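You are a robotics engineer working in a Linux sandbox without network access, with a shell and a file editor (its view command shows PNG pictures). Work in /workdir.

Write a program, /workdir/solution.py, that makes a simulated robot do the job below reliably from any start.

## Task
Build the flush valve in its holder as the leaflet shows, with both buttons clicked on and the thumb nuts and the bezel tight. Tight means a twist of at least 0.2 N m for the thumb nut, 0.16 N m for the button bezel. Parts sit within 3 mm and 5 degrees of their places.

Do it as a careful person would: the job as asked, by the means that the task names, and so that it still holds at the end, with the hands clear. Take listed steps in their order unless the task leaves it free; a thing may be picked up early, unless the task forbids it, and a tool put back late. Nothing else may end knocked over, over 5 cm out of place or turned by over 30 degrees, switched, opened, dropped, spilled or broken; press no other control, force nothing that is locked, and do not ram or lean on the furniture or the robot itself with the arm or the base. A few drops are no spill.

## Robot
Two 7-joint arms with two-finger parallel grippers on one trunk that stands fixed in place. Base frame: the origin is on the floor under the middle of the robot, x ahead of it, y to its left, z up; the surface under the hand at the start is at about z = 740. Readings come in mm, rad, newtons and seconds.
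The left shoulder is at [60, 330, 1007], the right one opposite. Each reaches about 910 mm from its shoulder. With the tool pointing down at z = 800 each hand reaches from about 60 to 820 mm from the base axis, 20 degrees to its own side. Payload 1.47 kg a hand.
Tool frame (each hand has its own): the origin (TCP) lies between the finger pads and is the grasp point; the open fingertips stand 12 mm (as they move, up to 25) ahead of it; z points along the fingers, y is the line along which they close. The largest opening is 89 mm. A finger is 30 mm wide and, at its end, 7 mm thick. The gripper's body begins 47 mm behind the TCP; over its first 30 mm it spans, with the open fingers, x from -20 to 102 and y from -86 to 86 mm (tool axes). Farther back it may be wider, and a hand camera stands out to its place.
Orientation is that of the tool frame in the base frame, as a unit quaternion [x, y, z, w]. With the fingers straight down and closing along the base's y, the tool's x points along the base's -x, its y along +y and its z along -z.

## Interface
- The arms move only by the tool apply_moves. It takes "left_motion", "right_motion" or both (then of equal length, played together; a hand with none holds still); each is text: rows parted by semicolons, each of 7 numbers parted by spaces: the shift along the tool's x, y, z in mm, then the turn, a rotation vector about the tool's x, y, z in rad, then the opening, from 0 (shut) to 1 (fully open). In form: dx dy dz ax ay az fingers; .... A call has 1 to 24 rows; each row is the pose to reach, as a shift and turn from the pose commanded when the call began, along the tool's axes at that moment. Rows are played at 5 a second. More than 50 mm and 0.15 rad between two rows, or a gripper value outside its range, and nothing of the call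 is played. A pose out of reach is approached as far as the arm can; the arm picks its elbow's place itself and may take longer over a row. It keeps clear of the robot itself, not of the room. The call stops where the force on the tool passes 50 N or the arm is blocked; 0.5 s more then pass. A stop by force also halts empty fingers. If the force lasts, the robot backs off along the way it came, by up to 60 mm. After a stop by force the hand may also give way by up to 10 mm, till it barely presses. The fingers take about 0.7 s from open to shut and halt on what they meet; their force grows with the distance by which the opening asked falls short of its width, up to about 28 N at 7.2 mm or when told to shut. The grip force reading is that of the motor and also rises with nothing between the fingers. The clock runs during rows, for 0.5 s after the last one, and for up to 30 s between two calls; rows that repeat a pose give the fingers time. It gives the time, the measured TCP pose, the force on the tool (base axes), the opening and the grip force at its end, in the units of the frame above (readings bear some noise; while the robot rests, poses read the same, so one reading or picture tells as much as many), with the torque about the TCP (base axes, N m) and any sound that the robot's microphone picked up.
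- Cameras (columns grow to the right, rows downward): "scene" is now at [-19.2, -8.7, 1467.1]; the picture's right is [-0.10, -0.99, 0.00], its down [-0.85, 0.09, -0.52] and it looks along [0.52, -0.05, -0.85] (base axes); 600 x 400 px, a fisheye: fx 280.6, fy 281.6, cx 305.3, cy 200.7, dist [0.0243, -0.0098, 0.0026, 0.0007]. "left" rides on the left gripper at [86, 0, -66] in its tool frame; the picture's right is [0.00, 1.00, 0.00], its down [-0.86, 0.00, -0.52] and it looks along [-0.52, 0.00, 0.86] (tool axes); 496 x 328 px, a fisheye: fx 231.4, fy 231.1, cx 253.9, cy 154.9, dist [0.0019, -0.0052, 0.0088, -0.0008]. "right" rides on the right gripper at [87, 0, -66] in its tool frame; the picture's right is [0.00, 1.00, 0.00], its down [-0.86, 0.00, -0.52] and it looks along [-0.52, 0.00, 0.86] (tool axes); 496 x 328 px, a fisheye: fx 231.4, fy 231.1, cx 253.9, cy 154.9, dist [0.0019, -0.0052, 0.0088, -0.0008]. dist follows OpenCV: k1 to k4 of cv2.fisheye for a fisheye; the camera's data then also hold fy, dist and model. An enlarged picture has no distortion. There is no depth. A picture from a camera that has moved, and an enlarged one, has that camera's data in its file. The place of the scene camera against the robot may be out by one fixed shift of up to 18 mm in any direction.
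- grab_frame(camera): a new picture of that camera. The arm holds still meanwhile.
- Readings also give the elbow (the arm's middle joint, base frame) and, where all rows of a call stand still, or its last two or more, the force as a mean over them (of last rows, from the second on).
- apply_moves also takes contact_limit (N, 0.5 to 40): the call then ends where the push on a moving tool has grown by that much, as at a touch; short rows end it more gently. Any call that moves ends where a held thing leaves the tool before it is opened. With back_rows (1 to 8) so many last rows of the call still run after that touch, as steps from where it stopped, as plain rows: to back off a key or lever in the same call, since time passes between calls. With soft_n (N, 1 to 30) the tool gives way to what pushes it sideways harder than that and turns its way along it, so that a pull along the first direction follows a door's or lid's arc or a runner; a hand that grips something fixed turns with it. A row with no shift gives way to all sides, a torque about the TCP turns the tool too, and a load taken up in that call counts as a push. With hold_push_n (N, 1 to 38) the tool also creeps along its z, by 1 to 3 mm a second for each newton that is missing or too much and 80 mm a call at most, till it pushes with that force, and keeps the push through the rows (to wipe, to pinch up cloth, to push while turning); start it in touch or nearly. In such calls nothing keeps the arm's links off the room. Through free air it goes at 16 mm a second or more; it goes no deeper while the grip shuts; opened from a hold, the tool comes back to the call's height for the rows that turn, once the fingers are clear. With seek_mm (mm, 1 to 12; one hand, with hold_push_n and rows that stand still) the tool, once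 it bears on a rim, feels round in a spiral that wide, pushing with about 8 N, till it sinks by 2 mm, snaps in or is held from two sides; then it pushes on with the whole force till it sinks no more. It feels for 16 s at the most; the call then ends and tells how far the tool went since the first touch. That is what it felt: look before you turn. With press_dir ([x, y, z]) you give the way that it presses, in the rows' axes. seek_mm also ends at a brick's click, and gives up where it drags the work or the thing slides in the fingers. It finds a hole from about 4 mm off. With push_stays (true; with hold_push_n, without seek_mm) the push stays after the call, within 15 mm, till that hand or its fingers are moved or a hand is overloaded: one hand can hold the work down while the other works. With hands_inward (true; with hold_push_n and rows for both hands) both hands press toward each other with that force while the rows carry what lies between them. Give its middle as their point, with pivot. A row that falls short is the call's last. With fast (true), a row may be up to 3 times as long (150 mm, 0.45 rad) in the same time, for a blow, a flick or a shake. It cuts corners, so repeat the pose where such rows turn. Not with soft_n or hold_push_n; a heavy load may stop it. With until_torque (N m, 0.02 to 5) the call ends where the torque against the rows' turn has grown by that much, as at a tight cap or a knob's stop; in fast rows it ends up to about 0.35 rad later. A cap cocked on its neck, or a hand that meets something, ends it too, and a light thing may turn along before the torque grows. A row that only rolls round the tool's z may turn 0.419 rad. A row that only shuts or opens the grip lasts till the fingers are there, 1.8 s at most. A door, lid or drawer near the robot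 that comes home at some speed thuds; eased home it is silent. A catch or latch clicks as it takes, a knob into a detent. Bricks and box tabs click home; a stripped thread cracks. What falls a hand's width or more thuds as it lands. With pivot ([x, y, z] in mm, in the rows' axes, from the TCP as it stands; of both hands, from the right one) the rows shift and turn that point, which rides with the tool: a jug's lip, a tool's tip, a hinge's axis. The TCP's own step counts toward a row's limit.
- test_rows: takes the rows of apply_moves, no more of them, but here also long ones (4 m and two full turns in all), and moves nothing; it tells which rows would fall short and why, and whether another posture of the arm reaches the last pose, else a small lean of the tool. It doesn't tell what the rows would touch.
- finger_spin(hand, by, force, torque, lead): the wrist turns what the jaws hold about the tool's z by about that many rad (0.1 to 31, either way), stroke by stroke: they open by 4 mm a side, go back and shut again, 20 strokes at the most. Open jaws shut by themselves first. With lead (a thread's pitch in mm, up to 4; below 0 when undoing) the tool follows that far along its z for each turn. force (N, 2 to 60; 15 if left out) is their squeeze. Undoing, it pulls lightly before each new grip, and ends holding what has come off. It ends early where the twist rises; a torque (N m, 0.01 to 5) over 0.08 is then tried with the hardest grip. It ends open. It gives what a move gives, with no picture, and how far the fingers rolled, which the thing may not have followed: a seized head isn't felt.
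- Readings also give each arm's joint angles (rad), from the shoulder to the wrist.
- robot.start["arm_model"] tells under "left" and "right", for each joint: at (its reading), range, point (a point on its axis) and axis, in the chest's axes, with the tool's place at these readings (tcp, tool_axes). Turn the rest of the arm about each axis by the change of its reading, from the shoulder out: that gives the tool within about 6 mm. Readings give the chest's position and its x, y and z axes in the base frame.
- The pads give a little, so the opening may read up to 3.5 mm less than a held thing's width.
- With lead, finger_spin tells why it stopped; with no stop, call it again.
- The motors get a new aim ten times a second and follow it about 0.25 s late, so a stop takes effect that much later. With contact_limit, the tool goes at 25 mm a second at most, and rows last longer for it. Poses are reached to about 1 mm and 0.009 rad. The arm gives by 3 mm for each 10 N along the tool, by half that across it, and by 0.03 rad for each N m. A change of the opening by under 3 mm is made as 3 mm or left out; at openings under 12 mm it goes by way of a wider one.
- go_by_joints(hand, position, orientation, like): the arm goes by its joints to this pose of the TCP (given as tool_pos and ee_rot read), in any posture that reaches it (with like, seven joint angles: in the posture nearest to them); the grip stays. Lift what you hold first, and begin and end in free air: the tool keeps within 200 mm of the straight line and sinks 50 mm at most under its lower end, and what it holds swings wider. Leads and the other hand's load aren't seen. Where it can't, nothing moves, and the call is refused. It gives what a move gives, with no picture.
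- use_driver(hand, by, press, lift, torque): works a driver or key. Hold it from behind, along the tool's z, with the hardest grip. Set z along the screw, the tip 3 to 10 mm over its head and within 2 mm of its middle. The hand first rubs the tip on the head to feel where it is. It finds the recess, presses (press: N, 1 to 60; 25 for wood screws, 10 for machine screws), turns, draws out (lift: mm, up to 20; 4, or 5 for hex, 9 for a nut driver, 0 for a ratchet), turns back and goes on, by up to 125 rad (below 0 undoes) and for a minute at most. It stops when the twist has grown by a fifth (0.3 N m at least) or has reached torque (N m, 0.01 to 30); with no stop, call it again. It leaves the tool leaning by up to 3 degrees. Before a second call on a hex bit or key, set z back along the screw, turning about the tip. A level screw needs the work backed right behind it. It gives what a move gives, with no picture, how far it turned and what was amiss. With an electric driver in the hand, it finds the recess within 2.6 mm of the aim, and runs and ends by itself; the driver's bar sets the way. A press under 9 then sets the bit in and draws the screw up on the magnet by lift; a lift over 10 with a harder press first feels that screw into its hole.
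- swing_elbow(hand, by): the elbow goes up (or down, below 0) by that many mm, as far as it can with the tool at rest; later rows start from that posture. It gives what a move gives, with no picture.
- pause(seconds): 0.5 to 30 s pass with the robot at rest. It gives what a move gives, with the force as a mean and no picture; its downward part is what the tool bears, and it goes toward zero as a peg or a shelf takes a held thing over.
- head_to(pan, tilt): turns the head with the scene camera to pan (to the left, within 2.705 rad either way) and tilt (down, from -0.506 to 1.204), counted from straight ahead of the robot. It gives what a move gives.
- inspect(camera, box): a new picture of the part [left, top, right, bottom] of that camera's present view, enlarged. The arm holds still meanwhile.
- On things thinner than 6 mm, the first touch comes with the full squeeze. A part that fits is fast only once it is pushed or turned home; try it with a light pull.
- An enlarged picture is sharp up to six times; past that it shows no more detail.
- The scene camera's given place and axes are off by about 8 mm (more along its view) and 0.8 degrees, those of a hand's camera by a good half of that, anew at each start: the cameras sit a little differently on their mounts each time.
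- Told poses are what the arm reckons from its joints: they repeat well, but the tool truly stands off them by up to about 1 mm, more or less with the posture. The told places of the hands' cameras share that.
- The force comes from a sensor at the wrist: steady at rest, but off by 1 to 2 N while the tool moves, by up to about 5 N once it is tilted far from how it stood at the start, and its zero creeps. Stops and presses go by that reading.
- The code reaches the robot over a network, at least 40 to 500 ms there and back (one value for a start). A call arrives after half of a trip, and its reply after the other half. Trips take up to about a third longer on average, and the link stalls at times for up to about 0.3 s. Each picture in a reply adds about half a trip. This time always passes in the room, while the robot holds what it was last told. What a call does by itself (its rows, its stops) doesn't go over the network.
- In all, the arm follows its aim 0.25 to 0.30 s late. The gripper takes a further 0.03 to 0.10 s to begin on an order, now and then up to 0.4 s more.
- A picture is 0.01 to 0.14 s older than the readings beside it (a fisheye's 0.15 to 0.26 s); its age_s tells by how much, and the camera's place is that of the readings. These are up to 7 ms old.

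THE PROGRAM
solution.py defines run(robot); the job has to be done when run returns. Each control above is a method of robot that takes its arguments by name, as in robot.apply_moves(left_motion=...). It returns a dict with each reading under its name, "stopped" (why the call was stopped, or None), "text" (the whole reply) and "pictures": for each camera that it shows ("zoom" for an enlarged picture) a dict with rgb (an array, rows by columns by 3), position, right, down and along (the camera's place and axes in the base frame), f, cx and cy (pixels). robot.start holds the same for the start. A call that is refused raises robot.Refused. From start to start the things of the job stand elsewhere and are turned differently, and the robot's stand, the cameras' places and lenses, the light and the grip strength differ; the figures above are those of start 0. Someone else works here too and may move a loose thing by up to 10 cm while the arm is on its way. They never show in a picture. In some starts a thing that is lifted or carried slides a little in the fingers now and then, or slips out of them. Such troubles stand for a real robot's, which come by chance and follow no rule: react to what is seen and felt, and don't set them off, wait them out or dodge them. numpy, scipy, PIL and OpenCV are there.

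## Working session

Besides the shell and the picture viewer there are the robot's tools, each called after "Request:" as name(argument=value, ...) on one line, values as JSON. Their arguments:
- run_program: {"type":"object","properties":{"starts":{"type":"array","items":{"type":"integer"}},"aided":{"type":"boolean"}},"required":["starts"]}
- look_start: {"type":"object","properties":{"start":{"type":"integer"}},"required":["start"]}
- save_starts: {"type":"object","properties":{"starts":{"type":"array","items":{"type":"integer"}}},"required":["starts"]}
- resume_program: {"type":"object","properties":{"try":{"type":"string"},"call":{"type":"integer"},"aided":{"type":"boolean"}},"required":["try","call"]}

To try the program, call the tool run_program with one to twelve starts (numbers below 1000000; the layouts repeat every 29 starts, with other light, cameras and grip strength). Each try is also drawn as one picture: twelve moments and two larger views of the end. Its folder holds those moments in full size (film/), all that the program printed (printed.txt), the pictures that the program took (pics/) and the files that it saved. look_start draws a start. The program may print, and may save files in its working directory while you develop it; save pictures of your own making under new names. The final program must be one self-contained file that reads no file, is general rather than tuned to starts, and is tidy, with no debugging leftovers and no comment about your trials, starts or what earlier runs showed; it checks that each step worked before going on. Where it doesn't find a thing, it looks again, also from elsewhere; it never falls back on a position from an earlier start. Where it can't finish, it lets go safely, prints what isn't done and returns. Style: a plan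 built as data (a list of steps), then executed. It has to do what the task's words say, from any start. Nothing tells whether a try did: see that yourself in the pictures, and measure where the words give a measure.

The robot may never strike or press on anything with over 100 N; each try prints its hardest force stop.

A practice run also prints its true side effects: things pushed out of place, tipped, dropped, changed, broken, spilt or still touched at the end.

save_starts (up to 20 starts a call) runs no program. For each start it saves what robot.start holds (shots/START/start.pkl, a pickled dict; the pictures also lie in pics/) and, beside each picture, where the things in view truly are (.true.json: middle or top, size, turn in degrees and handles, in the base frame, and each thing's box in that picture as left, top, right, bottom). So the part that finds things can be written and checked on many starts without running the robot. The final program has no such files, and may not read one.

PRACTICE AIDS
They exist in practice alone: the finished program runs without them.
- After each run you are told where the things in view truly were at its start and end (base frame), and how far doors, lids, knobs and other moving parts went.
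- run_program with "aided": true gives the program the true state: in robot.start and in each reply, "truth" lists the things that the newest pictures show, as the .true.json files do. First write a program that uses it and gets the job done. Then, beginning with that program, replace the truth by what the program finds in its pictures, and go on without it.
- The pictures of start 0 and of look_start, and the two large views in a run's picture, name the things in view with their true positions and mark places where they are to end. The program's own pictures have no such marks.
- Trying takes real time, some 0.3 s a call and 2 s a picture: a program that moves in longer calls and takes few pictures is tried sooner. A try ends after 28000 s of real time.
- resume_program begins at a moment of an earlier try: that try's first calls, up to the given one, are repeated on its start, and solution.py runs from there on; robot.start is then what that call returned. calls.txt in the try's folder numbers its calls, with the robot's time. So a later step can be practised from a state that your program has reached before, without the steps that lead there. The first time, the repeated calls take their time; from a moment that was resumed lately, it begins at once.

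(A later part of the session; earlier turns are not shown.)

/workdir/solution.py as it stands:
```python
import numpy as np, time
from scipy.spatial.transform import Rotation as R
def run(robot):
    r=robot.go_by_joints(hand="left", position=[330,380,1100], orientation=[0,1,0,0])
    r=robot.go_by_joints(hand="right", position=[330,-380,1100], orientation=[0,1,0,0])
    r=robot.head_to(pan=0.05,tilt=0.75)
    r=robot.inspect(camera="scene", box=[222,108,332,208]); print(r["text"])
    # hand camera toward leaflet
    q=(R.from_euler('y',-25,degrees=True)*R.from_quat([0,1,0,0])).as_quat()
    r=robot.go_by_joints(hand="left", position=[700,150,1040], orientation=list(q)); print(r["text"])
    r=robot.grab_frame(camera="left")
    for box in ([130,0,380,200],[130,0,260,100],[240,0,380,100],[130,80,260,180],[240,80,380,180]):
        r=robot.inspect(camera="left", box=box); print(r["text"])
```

View /workdir/runs/004_start0/pics/007_left.png

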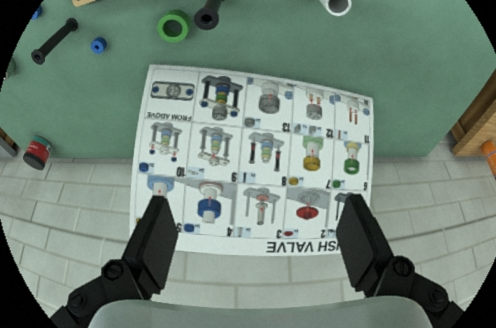

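View /workdir/runs/004_start0/pics/011_zoom.png

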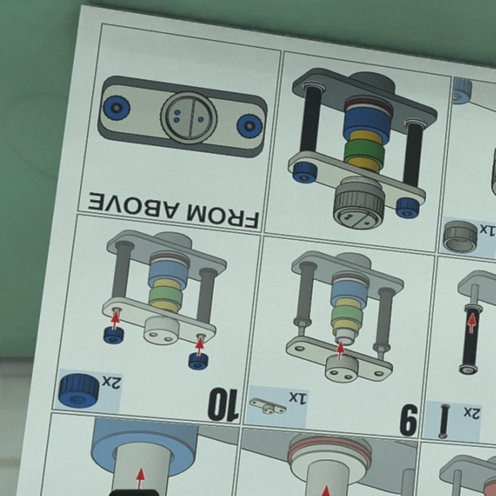

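```bash
cd /workdir; cat > /tmp/a.py <<'E'
import json,glob
for s in range(20):
    T={}
    for c in ('scene','left','right'):
        for t in json.load(open(f'shots/{s}/pics/000_{c}.true.json'))['things']:
            T[(t['name'],tuple(t['centre']))]=t
    print('--',s,len(T))
    print('; '.join(f"{t['name'].split()[-1][:6]}{'L' if 'large' in t['name'] else ''} {int(t['centre'][0])},{int(t['centre'][1])} y{int(t['yaw'])}"+(f" TILT{t['tilt']}" if t['tilt'] else '') for t in sorted(T.values(),key=lambda t:t['name'])))
S={}
for s in range(20):
    for c in ('scene','left','right'):
        for t in json.load(open(f'shots/{s}/pics/000_{c}.true.json'))['things']:
            S.setdefault(t['name'],set()).add((tuple(t['size']),t['tilt'],tuple(t['foot_top_z'])))
for k,v in S.items(): print(k,v)
E
python3 /tmp/a.py
```

```text
-- 0 16
bezel 704,-393 y129; spacer 683,101 y-64; spacer 683,-153 y174; collar 553,161 y123; collar 578,352 y17; floatL 573,275 y86; buttonL 497,-333 y127; tube 662,234 y-7; rod 565,-266 y-90; rod 565,-314 y-90; float 724,34 y97; button 513,-218 y-94 TILT90; nut 631,-218 y-66; nut 734,-110 y-101; bridge 496,-42 y-99; seal 436,218 y138
-- 1 16
bezel 525,-55 y163; spacer 447,-70 y-84; spacer 700,73 y35; collar 751,389 y13; collar 479,396 y-159; floatL 670,257 y144; buttonL 556,-313 y172; tube 783,192 y77; rod 565,-166 y-90; rod 565,-214 y-90; float 586,411 y132; button 703,-116 y86 TILT90; nut 496,-140 y-173; nut 683,-293 y-156; bridge 461,165 y32; seal 526,300 y-134
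-- 2 16
bezel 819,-152 y10; spacer 753,-259 y64; spacer 449,-422 y-16; collar 702,5 y-163; collar 602,243 y121; floatL 670,169 y-87; buttonL 753,-381 y99; tube 763,130 y60; rod 565,-266 y-90; rod 565,-314 y-90; float 625,385 y167; button 525,-140 y-87 TILT90; nut 639,-182 y171; nut 505,-307 y-151; bridge 466,98 y59; seal 429,-53 y3
-- 3 16
bezel 509,-245 y-175; spacer 795,-112 y-12; spacer 690,64 y80; collar 423,113 y140; collar 627,265 y-5; floatL 561,539 y163; buttonL 587,-2 y21; tube 660,176 y142; rod 515,-116 y-90; rod 515,-164 y-90; float 602,428 y108; button 396,-81 y152 TILT90; nut 735,-255 y47; nut 365,204 y-45; bridge 430,258 y-90; seal 428,431 y40
-- 4 16
bezel 710,-139 y-60; spacer 455,-289 y-123; spacer 718,-53 y148; collar 439,288 y-69; collar 665,281 y6; floatL 677,400 y-38; buttonL 590,-84 y-107; tube 479,427 y-122; rod 565,-216 y-90; rod 565,-264 y-90; float 530,181 y74; button 524,-411 y-146 TILT90; nut 518,-84 y-163; nut 644,167 y-87; bridge 482,35 y72; seal 582,289 y-54
-- 5 16
bezel 728,12 y-116; spacer 506,-106 y-65; spacer 656,-251 y121; collar 632,472 y88; collar 759,368 y62; floatL 413,441 y0; buttonL 454,-235 y-82; tube 494,259 y-74; rod 565,-166 y-90; rod 565,-214 y-90; float 606,348 y124; button 511,-266 y20 TILT90; nut 831,-113 y-80; nut 731,215 y-119; bridge 466,55 y-62; seal 531,480 y168
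-- 6 16
bezel 594,-159 y89; spacer 447,-196 y149; spacer 726,-11 y-48; collar 739,278 y124; collar 645,134 y14; floatL 493,215 y-59; buttonL 717,-90 y104; tube 444,387 y-170; rod 565,-266 y-90; rod 565,-314 y-90; float 569,367 y34; button 611,-275 y46 TILT90; nut 471,-269 y5; nut 669,-265 y39; bridge 467,-75 y-119; seal 632,218 y67
-- 7 15
bezel 693,-173 y-2; spacer 535,-185 y-156; spacer 559,-359 y-81; collar 611,388 y-178; collar 764,117 y-173; floatL 763,381 y-24; buttonL 506,-122 y33; tube 625,-96 y103; float 483,249 y134; button 458,-226 y55 TILT90; nut 730,-106 y17; nut 826,-289 y-118; base 645,45 y-90; bridge 521,113 y121; seal 641,200 y-147
-- 8 16
bezel 763,-36 y-131; spacer 472,-82 y149; spacer 650,27 y81; collar 641,375 y167; collar 512,222 y50; floatL 484,325 y16; buttonL 614,-46 y-157; tube 593,276 y100; rod 565,-116 y-90; rod 565,-164 y-90; float 450,408 y22; button 742,51 y-45 TILT90; nut 411,-184 y-136; nut 420,-49 y-24; bridge 457,88 y-18; seal 429,224 y-100
-- 9 15
bezel 720,-286 y88; spacer 731,-125 y-145; spacer 697,-21 y12; collar 779,152 y134; collar 726,580 y-104; floatL 554,406 y100; buttonL 569,-140 y-82; tube 761,305 y140; float 796,396 y87; button 871,-78 y-169 TILT90; nut 555,-8 y-14; nut 572,232 y-98; base 695,145 y-90; bridge 554,96 y-169; seal 648,303 y-4
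-- 10 16
bezel 572,-514 y55; spacer 489,-173 y-8; spacer 526,-90 y106; collar 589,265 y65; collar 787,-91 y32; floatL 519,358 y141; buttonL 665,-419 y-100; tube 551,89 y41; rod 565,-316 y-90; rod 565,-364 y-90; float 635,187 y-117; button 533,-426 y15 TILT90; nut 414,-13 y-31; nut 499,-250 y-153; bridge 686,-247 y71; seal 687,81 y-70
-- 11 16
bezel 739,-50 y-152; spacer 766,-272 y-101; spacer 503,49 y154; collar 731,121 y71; collar 479,206 y107; floatL 431,26 y117; buttonL 642,-81 y4; tube 733,243 y-25; rod 565,-216 y-90; rod 565,-264 y-90; float 494,290 y96; button 465,-273 y106 TILT90; nut 669,-196 y117; nut 798,55 y-51; bridge 467,-123 y-149; seal 635,209 y110
-- 12 16
bezel 762,-270 y-78; spacer 512,-244 y153; spacer 560,-136 y-114; collar 458,152 y168; collar 618,324 y142; floatL 655,246 y114; buttonL 839,-301 y178; tube 776,29 y-155; rod 565,-266 y-90; rod 565,-314 y-90; float 475,235 y122; button 411,-298 y86 TILT90; nut 430,-117 y-71; nut 616,-230 y161; bridge 434,11 y106; seal 566,153 y-26
-- 13 16
bezel 507,-411 y110; spacer 689,-117 y76; spacer 793,-255 y17; collar 708,-8 y60; collar 611,241 y16; floatL 516,144 y170; buttonL 592,-186 y92; tube 578,333 y82; rod 565,-316 y-90; rod 565,-364 y-90; float 600,94 y131; button 720,-213 y114 TILT90; nut 559,-242 y150; nut 598,-431 y54; bridge 427,10 y-92; seal 508,57 y-106
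-- 14 16
bezel 694,-391 y125; spacer 592,-143 y-146; spacer 656,-74 y98; collar 631,97 y-180; collar 660,14 y-154; floatL 460,369 y-77; buttonL 427,-210 y-135; tube 489,220 y-32; rod 515,-216 y-90; rod 515,-264 y-90; float 549,309 y166; button 457,-333 y-86 TILT90; nut 471,135 y40; nut 377,-37 y155; bridge 450,-44 y-100; seal 365,110 y-58
-- 15 16
bezel 713,-379 y-116; spacer 488,-134 y-43; spacer 707,-171 y65; collar 716,55 y153; collar 384,220 y29; floatL 464,446 y-94; buttonL 675,-276 y-77; tube 377,355 y82; rod 515,-264 y-90; float 494,190 y138; button 363,-263 y-177 TILT90; nut 580,-278 y68; nut 635,103 y43; base 545,45 y-90; bridge 428,39 y-62; seal 625,225 y154
-- 16 16
bezel 809,1 y-24; spacer 595,-271 y-97; spacer 674,-68 y-96; collar 656,299 y-102; collar 670,90 y-1; floatL 518,371 y-29; buttonL 481,-265 y-92; tube 550,478 y57; rod 565,-166 y-90; rod 565,-214 y-90; float 557,271 y-105; button 431,-151 y173 TILT90; nut 745,-106 y-103; nut 610,-52 y35; bridge 470,-67 y166; seal 435,488 y29
-- 17 16
bezel 677,-408 y-2; spacer 541,-196 y23; spacer 466,-321 y53; collar 606,-132 y87; collar 690,53 y28; floatL 494,198 y-145; buttonL 498,-384 y-32; tube 769,178 y148; rod 565,-266 y-90; rod 565,-314 y-90; float 442,367 y-19; button 436,-209 y128 TILT90; nut 722,-275 y3; nut 496,91 y130; bridge 459,-60 y116; seal 643,145 y-165
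-- 18 16
bezel 433,-285 y70; spacer 567,-213 y170; spacer 559,-63 y111; collar 325,248 y-11; collar 577,235 y41; floatL 472,307 y-143; buttonL 327,-30 y59; tube 542,132 y143; rod 415,-116 y-90; rod 415,-164 y-90; float 478,434 y-153; button 334,-166 y156 TILT90; nut 461,-15 y65; nut 650,110 y69; bridge 325,103 y-127; seal 330,425 y-31
-- 19 16
bezel 677,-390 y-83; spacer 493,-163 y56; spacer 432,-143 y163; collar 621,108 y124; collar 721,62 y167; floatL 533,320 y-163; buttonL 442,-452 y-17; tube 730,-126 y-81; rod 565,-316 y-90; rod 565,-364 y-90; float 666,188 y123; button 551,-195 y179 TILT90; nut 682,3 y129; base 595,-55 y-90; bridge 497,110 y89; seal 446,302 y-101
valve seal {((57.0, 57.0, 16.0), 0, (740.0, 756.0))}
overflow tube {((52.0, 52.0, 98.0), 0, (740.0, 838.0))}
large float {((54.0, 54.0, 26.0), 0, (740.0, 766.0))}
float collar {((38.0, 38.0, 15.0), 0, (740.0, 755.0))}
small float {((46.0, 46.0, 22.0), 0, (740.0, 762.0))}
column spacer {((26.0, 26.0, 100.0), 0, (740.0, 840.0))}
push rod {((8.0, 8.0, 38.0), 0, (744.0, 782.0))}
valve bridge {((164.0, 50.0, 31.0), 0, (740.0, 771.0))}
thumb nut {((26.0, 26.0, 15.0), 0, (740.0, 755.0))}
small flush button {((17.0, 41.0, 24.0), 90, (740.0, 757.0))}
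large flush button {((23.0, 42.0, 24.0), 0, (740.0, 764.0))}
button bezel {((57.0, 57.0, 33.0), 0, (740.0, 773.0))}
valve base {((166.0, 68.0, 157.0), 0, (744.0, 901.0))}
```

```bash
cd /workdir; python3 -c "
import pickle,numpy as np
from PIL import Image
ims=[pickle.load(open(f'shots/{s}/start.pkl','rb'))['pictures']['scene']['rgb'][0:260,60:540] for s in range(20)]
rows=[np.hstack(ims[i*4:i*4+4]) for i in range(5)]
Image.fromarray(np.vstack(rows)).save('pics/all_scene.png')
"
```

```text
(no output)
```

View /workdir/pics/all_scene.png

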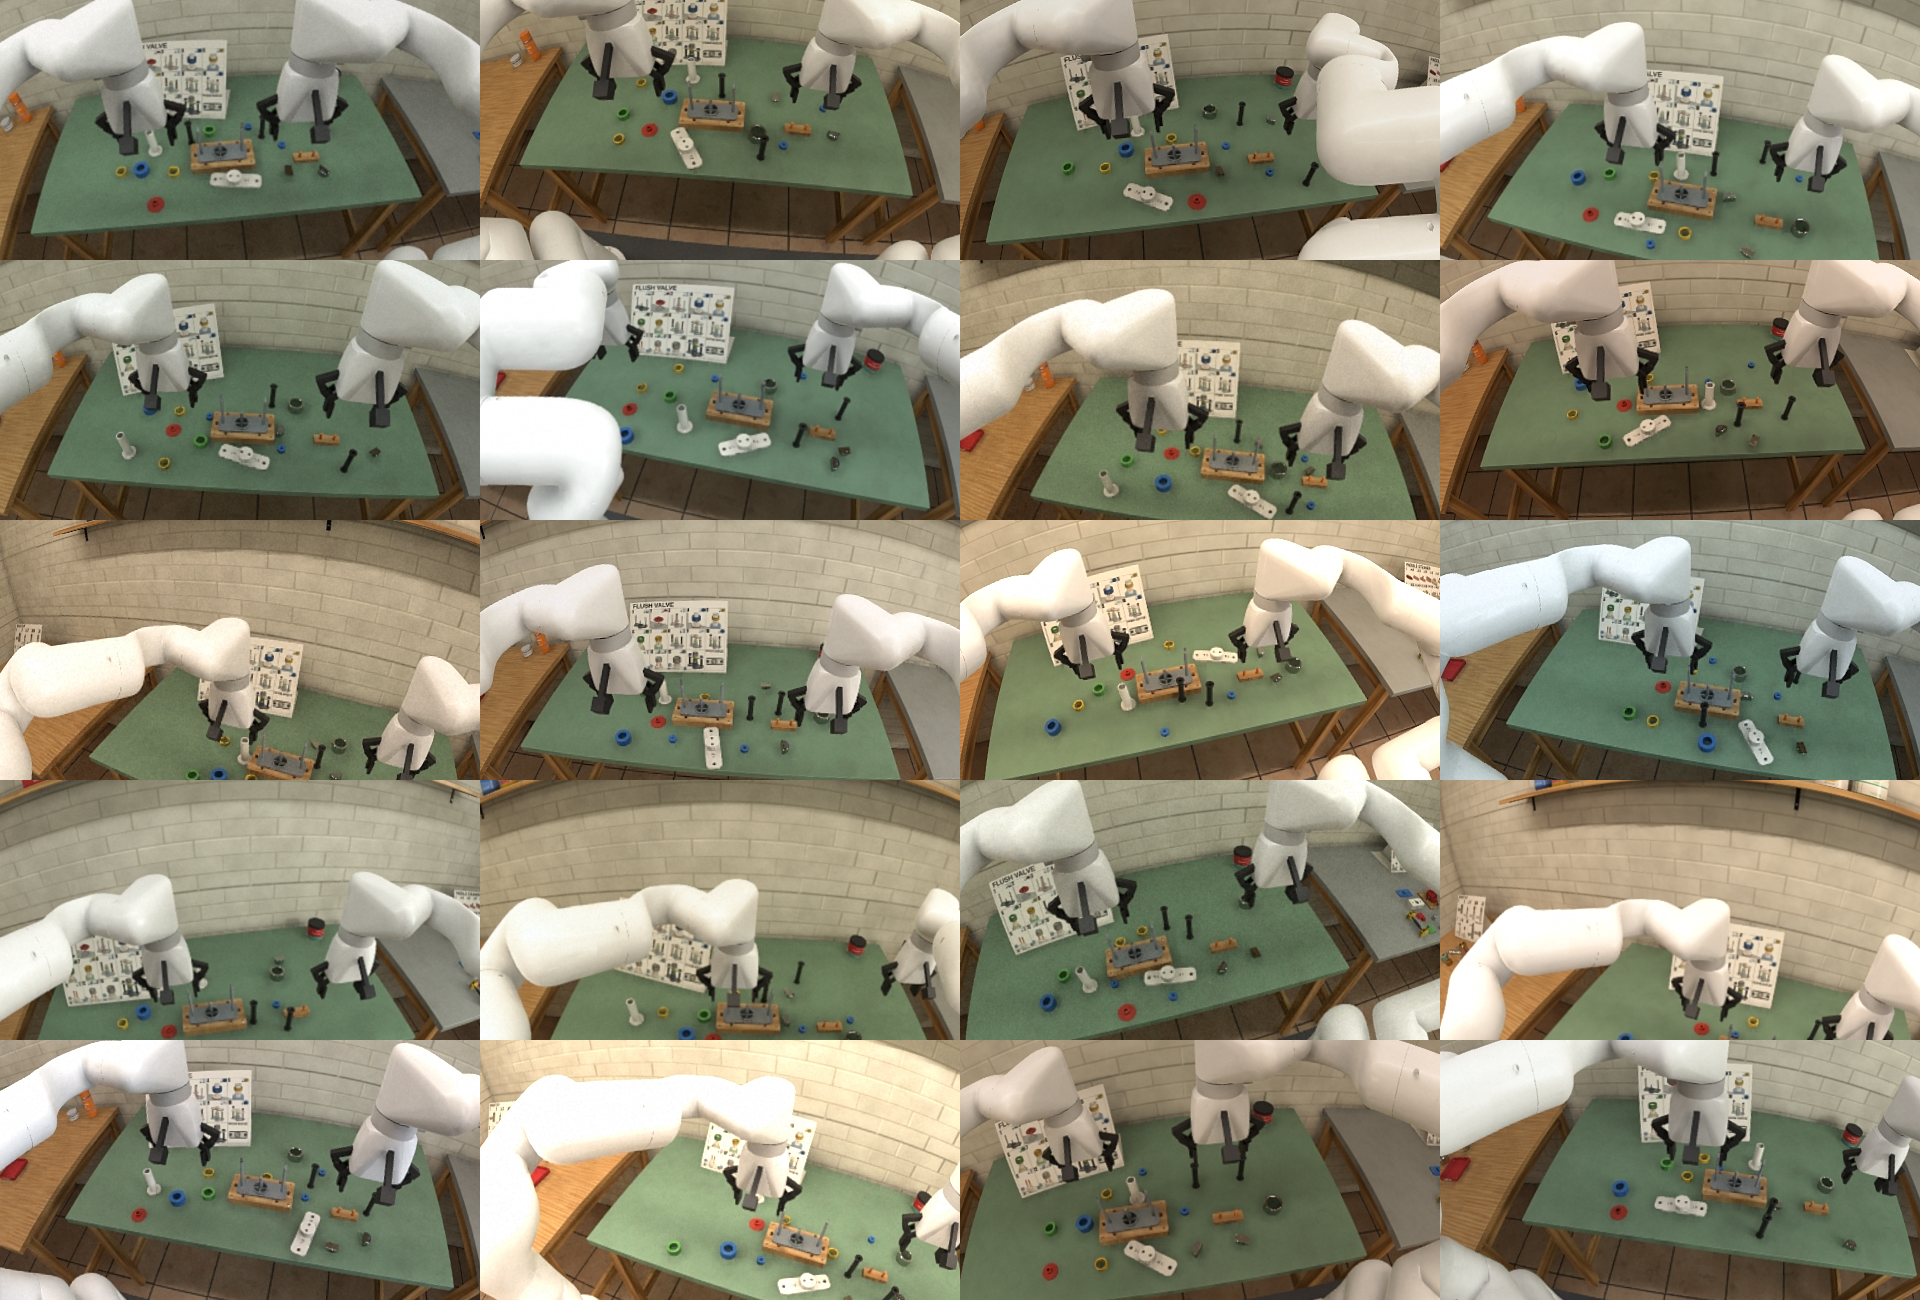

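```bash
mkdir -p /workdir/dev; cd /workdir; cat > dev/lib0.py <<'E'
import numpy as np, time, cv2
from scipy.spatial.transform import Rotation as Rot
np.set_printoptions(precision=2, suppress=True, linewidth=160)
DOWN=np.diag([-1.,1,-1])
def rz(a): return Rot.from_rotvec([0,0,np.radians(a)]).as_matrix()
def ry(a): return Rot.from_rotvec([0,np.radians(a),0]).as_matrix()
def rx(a): return Rot.from_rotvec([np.radians(a),0,0]).as_matrix()
def project(cam,P):
    P=np.atleast_2d(P)-cam['position']
    x,y,z=P@cam['right'],P@cam['down'],P@cam['along']
    if cam.get('model')=='fisheye':
        r=np.hypot(x,y)+1e-9; t=np.arctan2(r,z); k=cam['dist']
        td=t*(1+k[0]*t**2+k[1]*t**4+k[2]*t**6+k[3]*t**8)
        return np.stack([cam['cx']+cam['f']*td*x/r,cam['cy']+cam['fy']*td*y/r],-1)
    return np.stack([cam['cx']+cam['f']*x/z,cam['cy']+cam['f']*y/z],-1)
class B:
    def __init__(s,robot):
        s.r=robot; s.last=robot.start; s.cams={k:v for k,v in robot.start.get('pictures',{}).items()}
        s.grip={h:min(1,s.last[h+'_grip_width']/88.7) for h in('left','right')}
        s.truth=robot.start.get('truth')
    def call(s,name,**k):
        r=getattr(s.r,name)(**k)
        if 'left_tool_pos' in r: s.last=r
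        if r.get('truth'): s.truth=r['truth']
        return r
    def pose(s,h): return np.array(s.last[h+'_tool_pos'],float),Rot.from_quat(s.last[h+'_ee_rot']).as_matrix()
    def go(s,h,p,R,**k):
        return s.call('go_by_joints',hand=h,position=list(map(float,p)),orientation=list(map(float,Rot.from_matrix(R).as_quat())),**k)
    def rows(s,h,p,R,g,step=40,astep=0.12,n=None):
        p0,R0=s.pose(h)
        d=R0.T@(np.array(p,float)-p0); w=Rot.from_matrix(R0.T@R).as_rotvec()
        n=n or max(1,int(np.ceil(max(np.linalg.norm(d)/step,np.linalg.norm(w)/astep))))
        return [np.r_[d*i/n,w*i/n,g] for i in range(1,n+1)]
    def play(s,h,rows,**k):
        s.grip[h]=rows[-1][6]
        return s.call('apply_moves',**{h+'_motion':'; '.join(' '.join('%.4f'%v for v in r) for r in rows)},**k)
    def move(s,h,p,R=None,g=None,step=40,astep=0.12,**k):
        if R is None: R=s.pose(h)[1]
        if g is None: g=s.grip[h]
        while True:
            rows=s.rows(h,p,R,g,step,astep)
            r=s.play(h,rows[:24],**k)
            if len(rows)<=24 or r['stopped']: return r
    def fingers(s,h,g): return s.play(h,[np.r_[0,0,0,0,0,0,g]])
    def show(s,h,tag=''):
        r=s.last; p,R=s.pose(h)
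        extra=[l for l in r['text'].split('\n') if not l.startswith(('time_s','left_','right_','chest','head pan','left joints','right joints'))]
        print(tag,'t',r['time_s'],p,'rv',Rot.from_matrix(R@DOWN.T).as_rotvec(degrees=True),'F',r[h+'_contact_force'],'T',r[h+'_ft_torque'],'w',r[h+'_grip_width'],'gf',r[h+'_grasp_force'],r['stopped'],extra)
    def handcam(s,h):
        p,R=s.pose(h); c=dict(s.mount[h]); 
        c['position']=p+R@c['position']
        for k in('right','down','along'): c[k]=R@c[k]
        return c
    def learn(s):
        s.mount={}
        for h in('left','right'):
            c=s.call('grab_frame',camera=h)['pictures'][h] if h not in s.cams else s.cams[h]
            p,R=s.pose(h); c={k:v for k,v in c.items() if k!='rgb'}
            c['position']=R.T@(c['position']-p)
            for k in('right','down','along'): c[k]=R.T@c[k]
            s.mount[h]=c
    def zoom(s,h,P,rad):
        c=s.handcam(h); u,v=project(c,P)[0]; d=np.linalg.norm(np.array(P)-c['position']); w=c['f']*rad/d
        return s.call('inspect',camera=h,box=[float(max(0,u-w)),float(max(0,v-w)),float(min(496,u+w)),float(min(328,v+w))])['pictures']['zoom']
    def aim(s,h,P,dist,R):
        c=s.mount[h]
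        return np.array(P)-R@(c['position']+dist*c['along'])
def save(name,img): cv2.imwrite(name,img[...,::-1])
E
cat > dev/e1.py <<'E'
def run(robot):
    b=B(robot); b.learn()
    T={}
    for t in robot.start['truth']: T.setdefault(t['name'],t['centre'])
    T['base']=[595,-5,800]
    b.go('right',[330,-380,1100],DOWN)
    R=ry(-25)@DOWN
    b.go('left',[700,150,1040],R)
    for i,box in enumerate(([145,65,200,125],[195,65,250,125],[245,70,300,130],[290,80,345,135],[325,85,380,140])):
        save(f'leaf{i}.png',b.call('inspect',camera='left',box=box)['pictures']['zoom']['rgb'])
    for h,names in (('left',['valve seal','overflow tube','large float','float collar','small float','valve bridge','base']),('right',['valve bridge','push rod','column spacer','thumb nut','small flush button','large flush button','button bezel'])):
        for n in names:
            P=np.array(T[n],float); R=DOWN
            p=b.aim(h,P,260 if n in('base',) else 235,R)
            p[2]=max(p[2],935)
            b.move(h,p,R); b.show(h,n)
            save(h+'_'+n.replace(' ','_')+'.png',b.zoom(h,P,{'base':130,'valve bridge':95,'overflow tube':60,'column spacer':60,'push rod':60}.get(n,42))['rgb'])
        b.go(h,[330,380 if h=='left' else -380,1100],DOWN)
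E
cat dev/lib0.py dev/e1.py > solution.py
```

```text
(no output)
```

Request:
run_program(starts=[0], aided=true)

```text
start 0: the program ran to its end; ended at 53 s after 37 calls; force stops 0; side effects: none; picture: runs/005_start0/film.png
truly, at the start (base frame, mm): valve seal middle [436.0, 218.0, 748.0], turned 138.0 degrees; overflow tube middle [662.0, 234.0, 789.0], turned -7.0 degrees; large float middle [573.0, 275.0, 753.0], turned 86.0 degrees; float collar middle [553.0, 161.0, 747.0], turned 123.0 degrees; small float middle [724.0, 34.0, 751.0], turned 97.0 degrees; float collar middle [578.0, 352.0, 747.0], turned 17.0 degrees; column spacer middle [683.0, 101.0, 790.0], turned -64.0 degrees; push rod middle [565.0, -266.0, 763.0], turned -90.0 degrees; column spacer middle [683.0, -153.0, 790.0], turned 174.0 degrees; push rod middle [565.0, -314.0, 763.0], turned -90.0 degrees; valve bridge middle [496.0, -42.0, 755.0], turned -99.0 degrees; thumb nut middle [631.0, -218.0, 747.0], turned -66.0 degrees; thumb nut middle [734.0, -110.0, 747.0], turned -101.0 degrees; small flush button middle [513.0, -218.0, 749.0], turned -94.0 degrees; large flush button middle [497.0, -333.0, 752.0], turned 127.0 degrees; button bezel middle [704.0, -393.0, 756.0], turned 129.0 degrees
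truly, at the end (base frame, mm): valve seal middle [436.0, 218.0, 748.0], turned 138.0 degrees; overflow tube middle [662.0, 234.0, 789.0], turned -7.0 degrees; large float middle [573.0, 275.0, 753.0], turned 86.0 degrees; float collar middle [553.0, 161.0, 747.0], turned 123.0 degrees; small float middle [724.0, 34.0, 751.0], turned 97.0 degrees; float collar middle [578.0, 352.0, 747.0], turned 17.0 degrees; column spacer middle [683.0, 101.0, 790.0], turned -64.0 degrees; push rod middle [565.0, -266.0, 763.0], turned -90.0 degrees; column spacer middle [683.0, -153.0, 790.0], turned 174.0 degrees; push rod middle [565.0, -314.0, 763.0], turned -90.0 degrees; valve bridge middle [496.0, -42.0, 755.0], turned -99.0 degrees; thumb nut middle [631.0, -218.0, 747.0], turned -66.0 degrees; small flush button middle [513.0, -218.0, 749.0], turned -94.0 degrees; large flush button middle [497.0, -333.0, 752.0], turned 127.0 degrees; button bezel middle [704.0, -393.0, 756.0], turned 129.0 degrees
valve seal t 8.5 [400.6 218.1 934.2] rv [0.11 0.   0.  ] F [-0.2, -0.3, -0.3] T [0.02, -0.01, -0.01] w 88.7 gf 0.0 None []
overflow tube t 11.6 [627.8 232.2 936.8] rv [0.23 0.11 0.  ] F [-0.3, -0.4, 0.4] T [0.06, -0.04, -0.01] w 88.7 gf 0.1 None []
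large float t 14.2 [538.1 274.  933.4] rv [-0.34 -0.23 -0.11] F [-0.3, -0.1, 0.6] T [0.02, -0.04, 0.01] w 88.7 gf 0.1 None []
float collar t 16.7 [517.5 161.5 934.3] rv [0.34 0.23 0.  ] F [-0.1, 0.2, 0.7] T [-0.04, -0.02, 0.0] w 88.7 gf 0.0 None []
small float t 19.1 [688.7  33.8 936.8] rv [-0.34  0.11  0.  ] F [0.5, 0.2, 0.9] T [-0.04, 0.06, -0.02] w 88.7 gf 0.1 None []
valve bridge t 22.4 [460.7 -44.9 933.7] rv [-0.23 -0.11  0.11] F [0.4, 0.2, 0.4] T [-0.03, 0.05, 0.0] w 88.7 gf 0.1 None []
base t 24.2 [547.3  -6.5 956.6] rv [ 0.23 -0.23 -0.23] F [0.0, 0.0, 0.4] T [-0.02, 0.01, -0.01] w 88.7 gf 0.1 None []
valve bridge t 30.7 [461.2 -43.2 935.8] rv [-0.11 -0.23 -0.11] F [0.0, 0.2, 0.0] T [-0.03, 0.0, 0.01] w 88.7 gf 0.1 None []
push rod t 33.9 [ 531.1 -264.5  933.5] rv [0.11 0.34 0.  ] F [0.0, 0.0, 0.0] T [0.0, 0.0, 0.01] w 88.7 gf 0.1 None []
column spacer t 37.6 [637.   68.7 935.6] rv [ 0.   -0.11  0.  ] F [-0.3, 0.2, -0.1] T [-0.03, -0.06, 0.0] w 88.7 gf 0.0 None ['right hand out of reach, approached as far as the arm can: row 10 (row 10: the arm is stretched; short by 34.0 mm and 0.0 rad)']
thumb nut t 41.3 [ 596.7 -216.9  934.1] rv [0.11 0.11 0.  ] F [-0.2, 0.1, -0.1] T [-0.01, -0.02, 0.01] w 88.7 gf 0.0 None []
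small flush button t 43.9 [ 478.6 -219.2  935.2] rv [-0.23 -0.23  0.  ] F [-0.2, 0.0, -0.1] T [-0.01, -0.03, 0.0] w 88.7 gf 0.1 None []
large flush button t 45.9 [ 462.1 -333.5  934.4] rv [0.34 0.11 0.11] F [-0.1, 0.0, 0.0] T [0.0, -0.01, 0.01] w 88.7 gf 0.0 None []
button bezel t 49.2 [ 668.5 -392.5  935.3] rv [-0.34 -0.11  0.23] F [-0.3, 0.0, 0.1] T [0.01, -0.04, 0.0] w 88.7 gf 0.1 None []
```

```bash
cd /workdir; ls runs/005_start0; cat > dev/tile.py <<'E'
import sys,cv2,numpy as np
out,cols,size=sys.argv[1],int(sys.argv[2]),int(sys.argv[3]); fs=sys.argv[4:]
rot=False
if fs[0]=='-r': rot=True; fs=fs[1:]
ims=[]
for f in fs:
    im=cv2.imread(f)
    if rot: im=im[::-1,::-1]
    s=size/max(im.shape[:2]); im=cv2.resize(im,None,fx=s,fy=s,interpolation=cv2.INTER_AREA if s<1 else cv2.INTER_CUBIC)
    ims.append(im)
H=max(i.shape[0] for i in ims)
o=[]
for f,im in zip(fs,ims):
    c=np.zeros((H,size,3),np.uint8); c[:im.shape[0],:im.shape[1]]=im[:H,:size]
    p=f.split('/'); lab=(p[1][4:] +' ' if len(p)>2 and p[0]=='runs' else '')+p[-1][:-4]
    cv2.putText(c,lab,(3,12),0,0.4,(0,255,255),1); o.append(c)
while len(o)%cols: o.append(np.zeros_like(o[0]))
cv2.imwrite(out,np.vstack([np.hstack(o[i:i+cols]) for i in range(0,len(o),cols)]))
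E
D=runs/005_start0; python3 dev/tile.py pics/t1.png 3 496 -r $D/leaf*.png; python3 dev/tile.py pics/t2.png 4 400 -r $D/left_*.png $D/right_*.png
```

```text
calls.txt
film
film.png
leaf0.png
leaf1.png
leaf2.png
leaf3.png
leaf4.png
left_base.png
left_float_collar.png
left_large_float.png
left_overflow_tube.png
left_small_float.png
left_valve_bridge.png
left_valve_seal.png
pics
printed.txt
right_button_bezel.png
right_column_spacer.png
right_large_flush_button.png
right_push_rod.png
right_small_flush_button.png
right_thumb_nut.png
right_valve_bridge.png
solution.py
```

View /workdir/pics/t1.png

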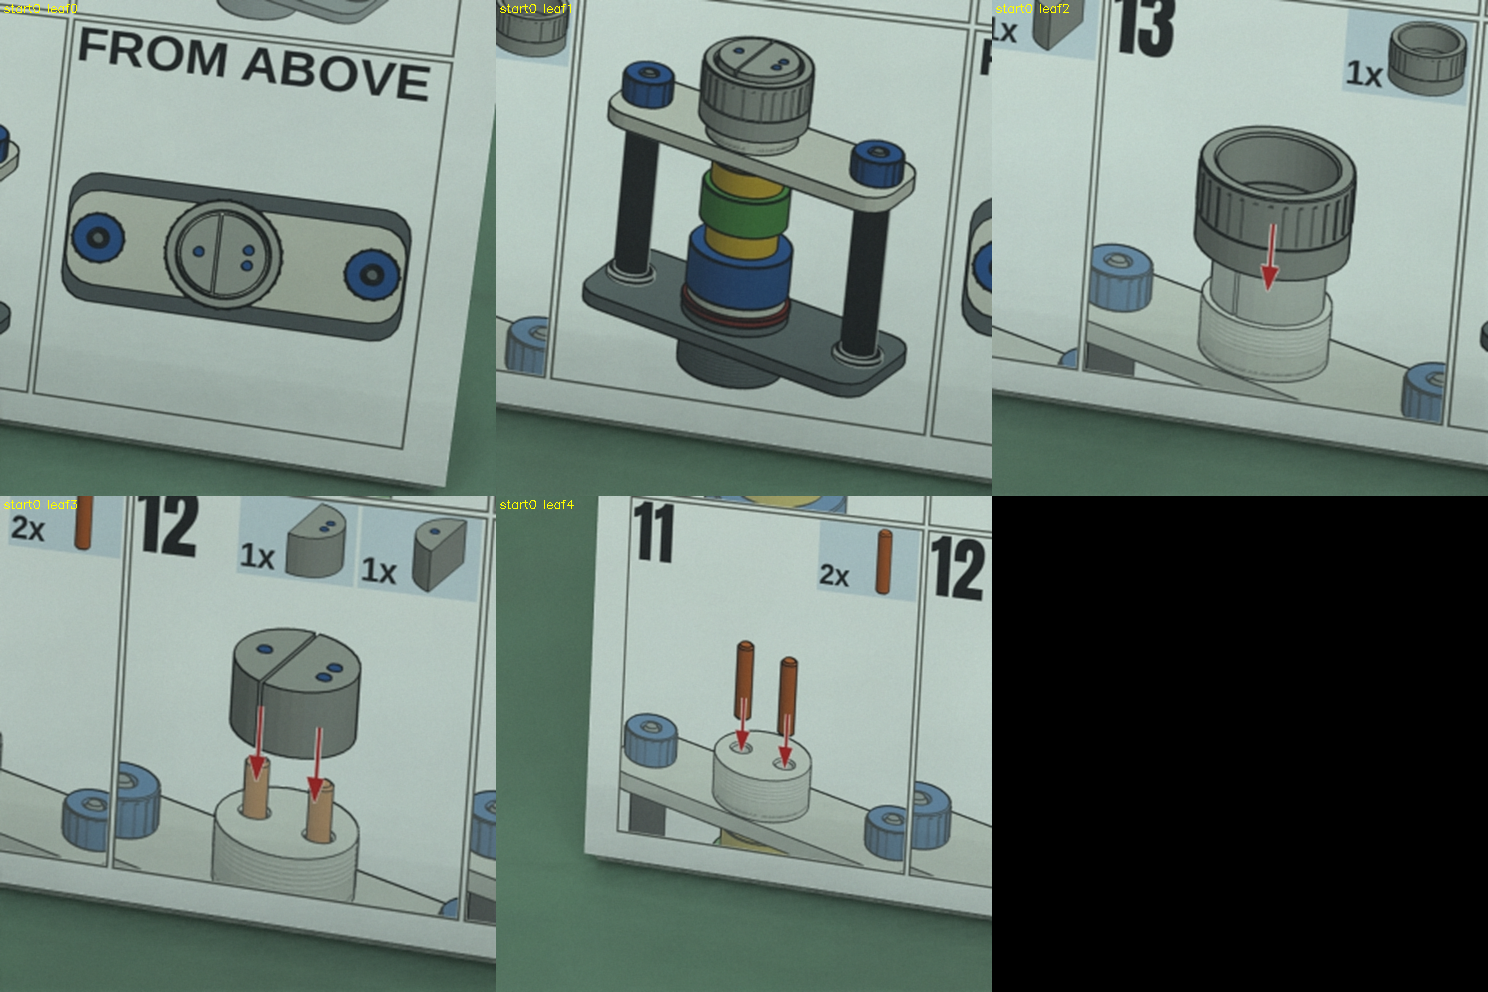

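View /workdir/pics/t2.png

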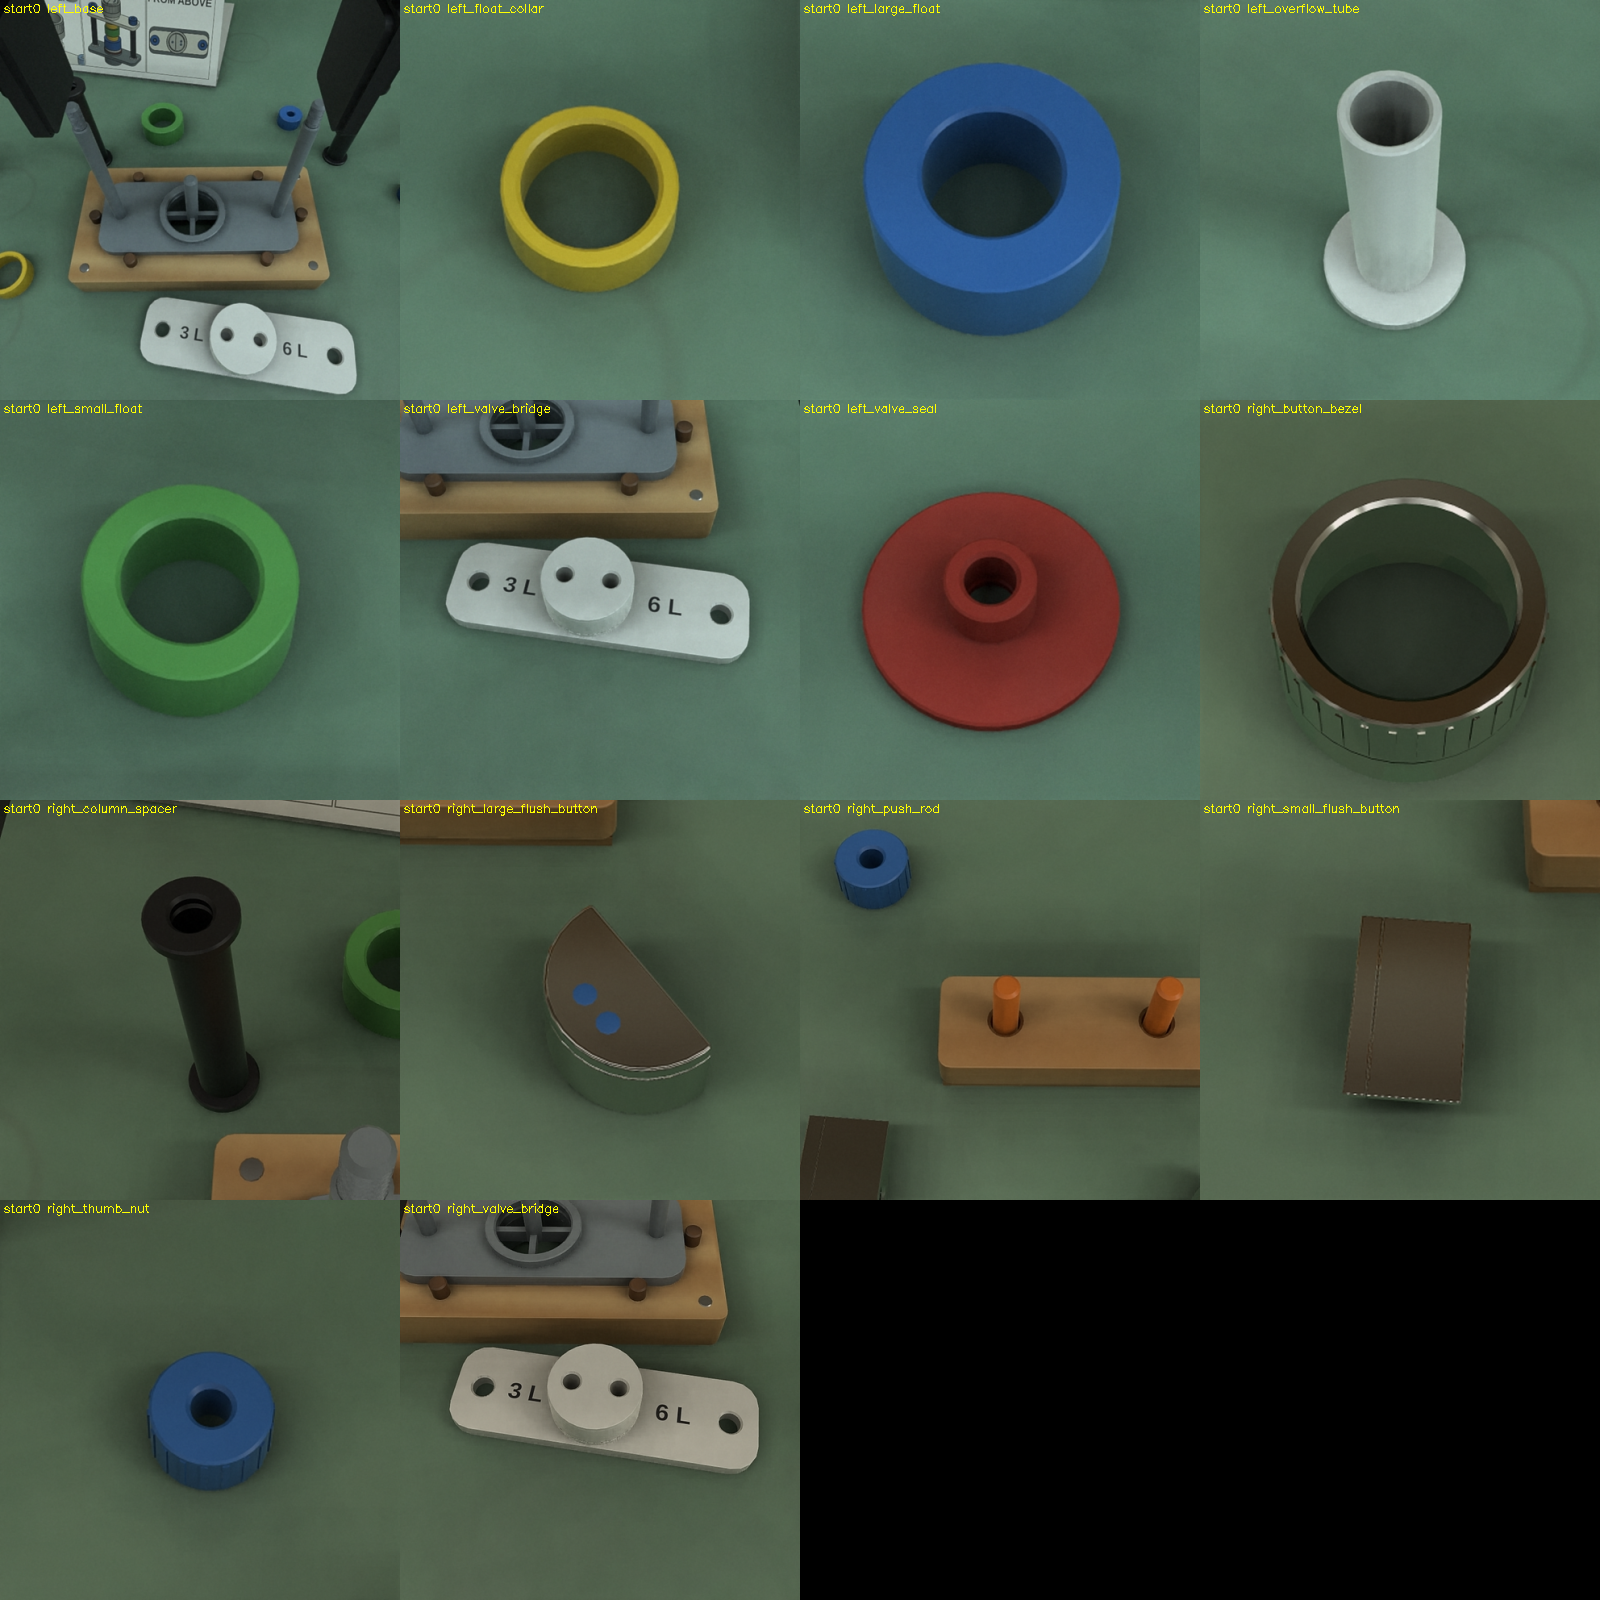

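```bash
cd /workdir; cat > dev/e2.py <<'E'
import pickle
def run(robot):
    b=B(robot); b.learn()
    b.go('right',[330,-380,1100],DOWN)
    b.call('head_to',pan=0,tilt=0.9)
    cam=b.call('grab_frame',camera='scene')['pictures']['scene']
    out={}
    # left gripper square-on to the head camera
    al=cam['along']; 
    z=-cam['right']*-1
    mid=cam['position']+al*520
    for name,x in (('camside',-al),('edge',cam['down'])):
        R=np.c_[x,np.cross(z,x),z]
        try:
            b.go('left',mid+z*70,R)
        except robot.Refused as e:
            print(name,e); continue
        for g in (1,0.5,0.25,0):
            b.fingers('left',g); b.call('pause',seconds=1); b.show('left',name)
            u,v=project(cam,mid)[0]
            pic=b.call('inspect',camera='scene',box=[u-80,v-80,u+80,v+80])['pictures']['zoom']
            out[name,g]=(pic,b.pose('left'),b.last['left_grip_width'])
            save(f'g_{name}_{g}.png',pic['rgb'])
    pickle.dump(out,open('grip.pkl','wb'))
    b.go('left',[450,200,1000],DOWN)
    b.fingers('left',1)
    b.call('pause',seconds=2); b.show('left','settled')
    for rows in ([[0,-45*i,0,0,0,0,1] for i in (1,2,3)],[[0,v,0,0,0,0,1] for v in (15,45,90,120,133,135)],[[0,0,v,0,0,0,1] for v in (15,45,90,120,133,135)],[[1,0,0,0,0,0,1]],[[0.3,0,0,0,0,0,1]],[[0,0,0,0,0,0.3,1]]):
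        b.play('left',[np.array(r) for r in rows]); b.show('left','moved')
        for i in range(3):
            b.call('pause',seconds=0.5); b.show('left','  pause')
E
cat dev/lib0.py dev/e2.py > solution.py
```

```text
(no output)
```

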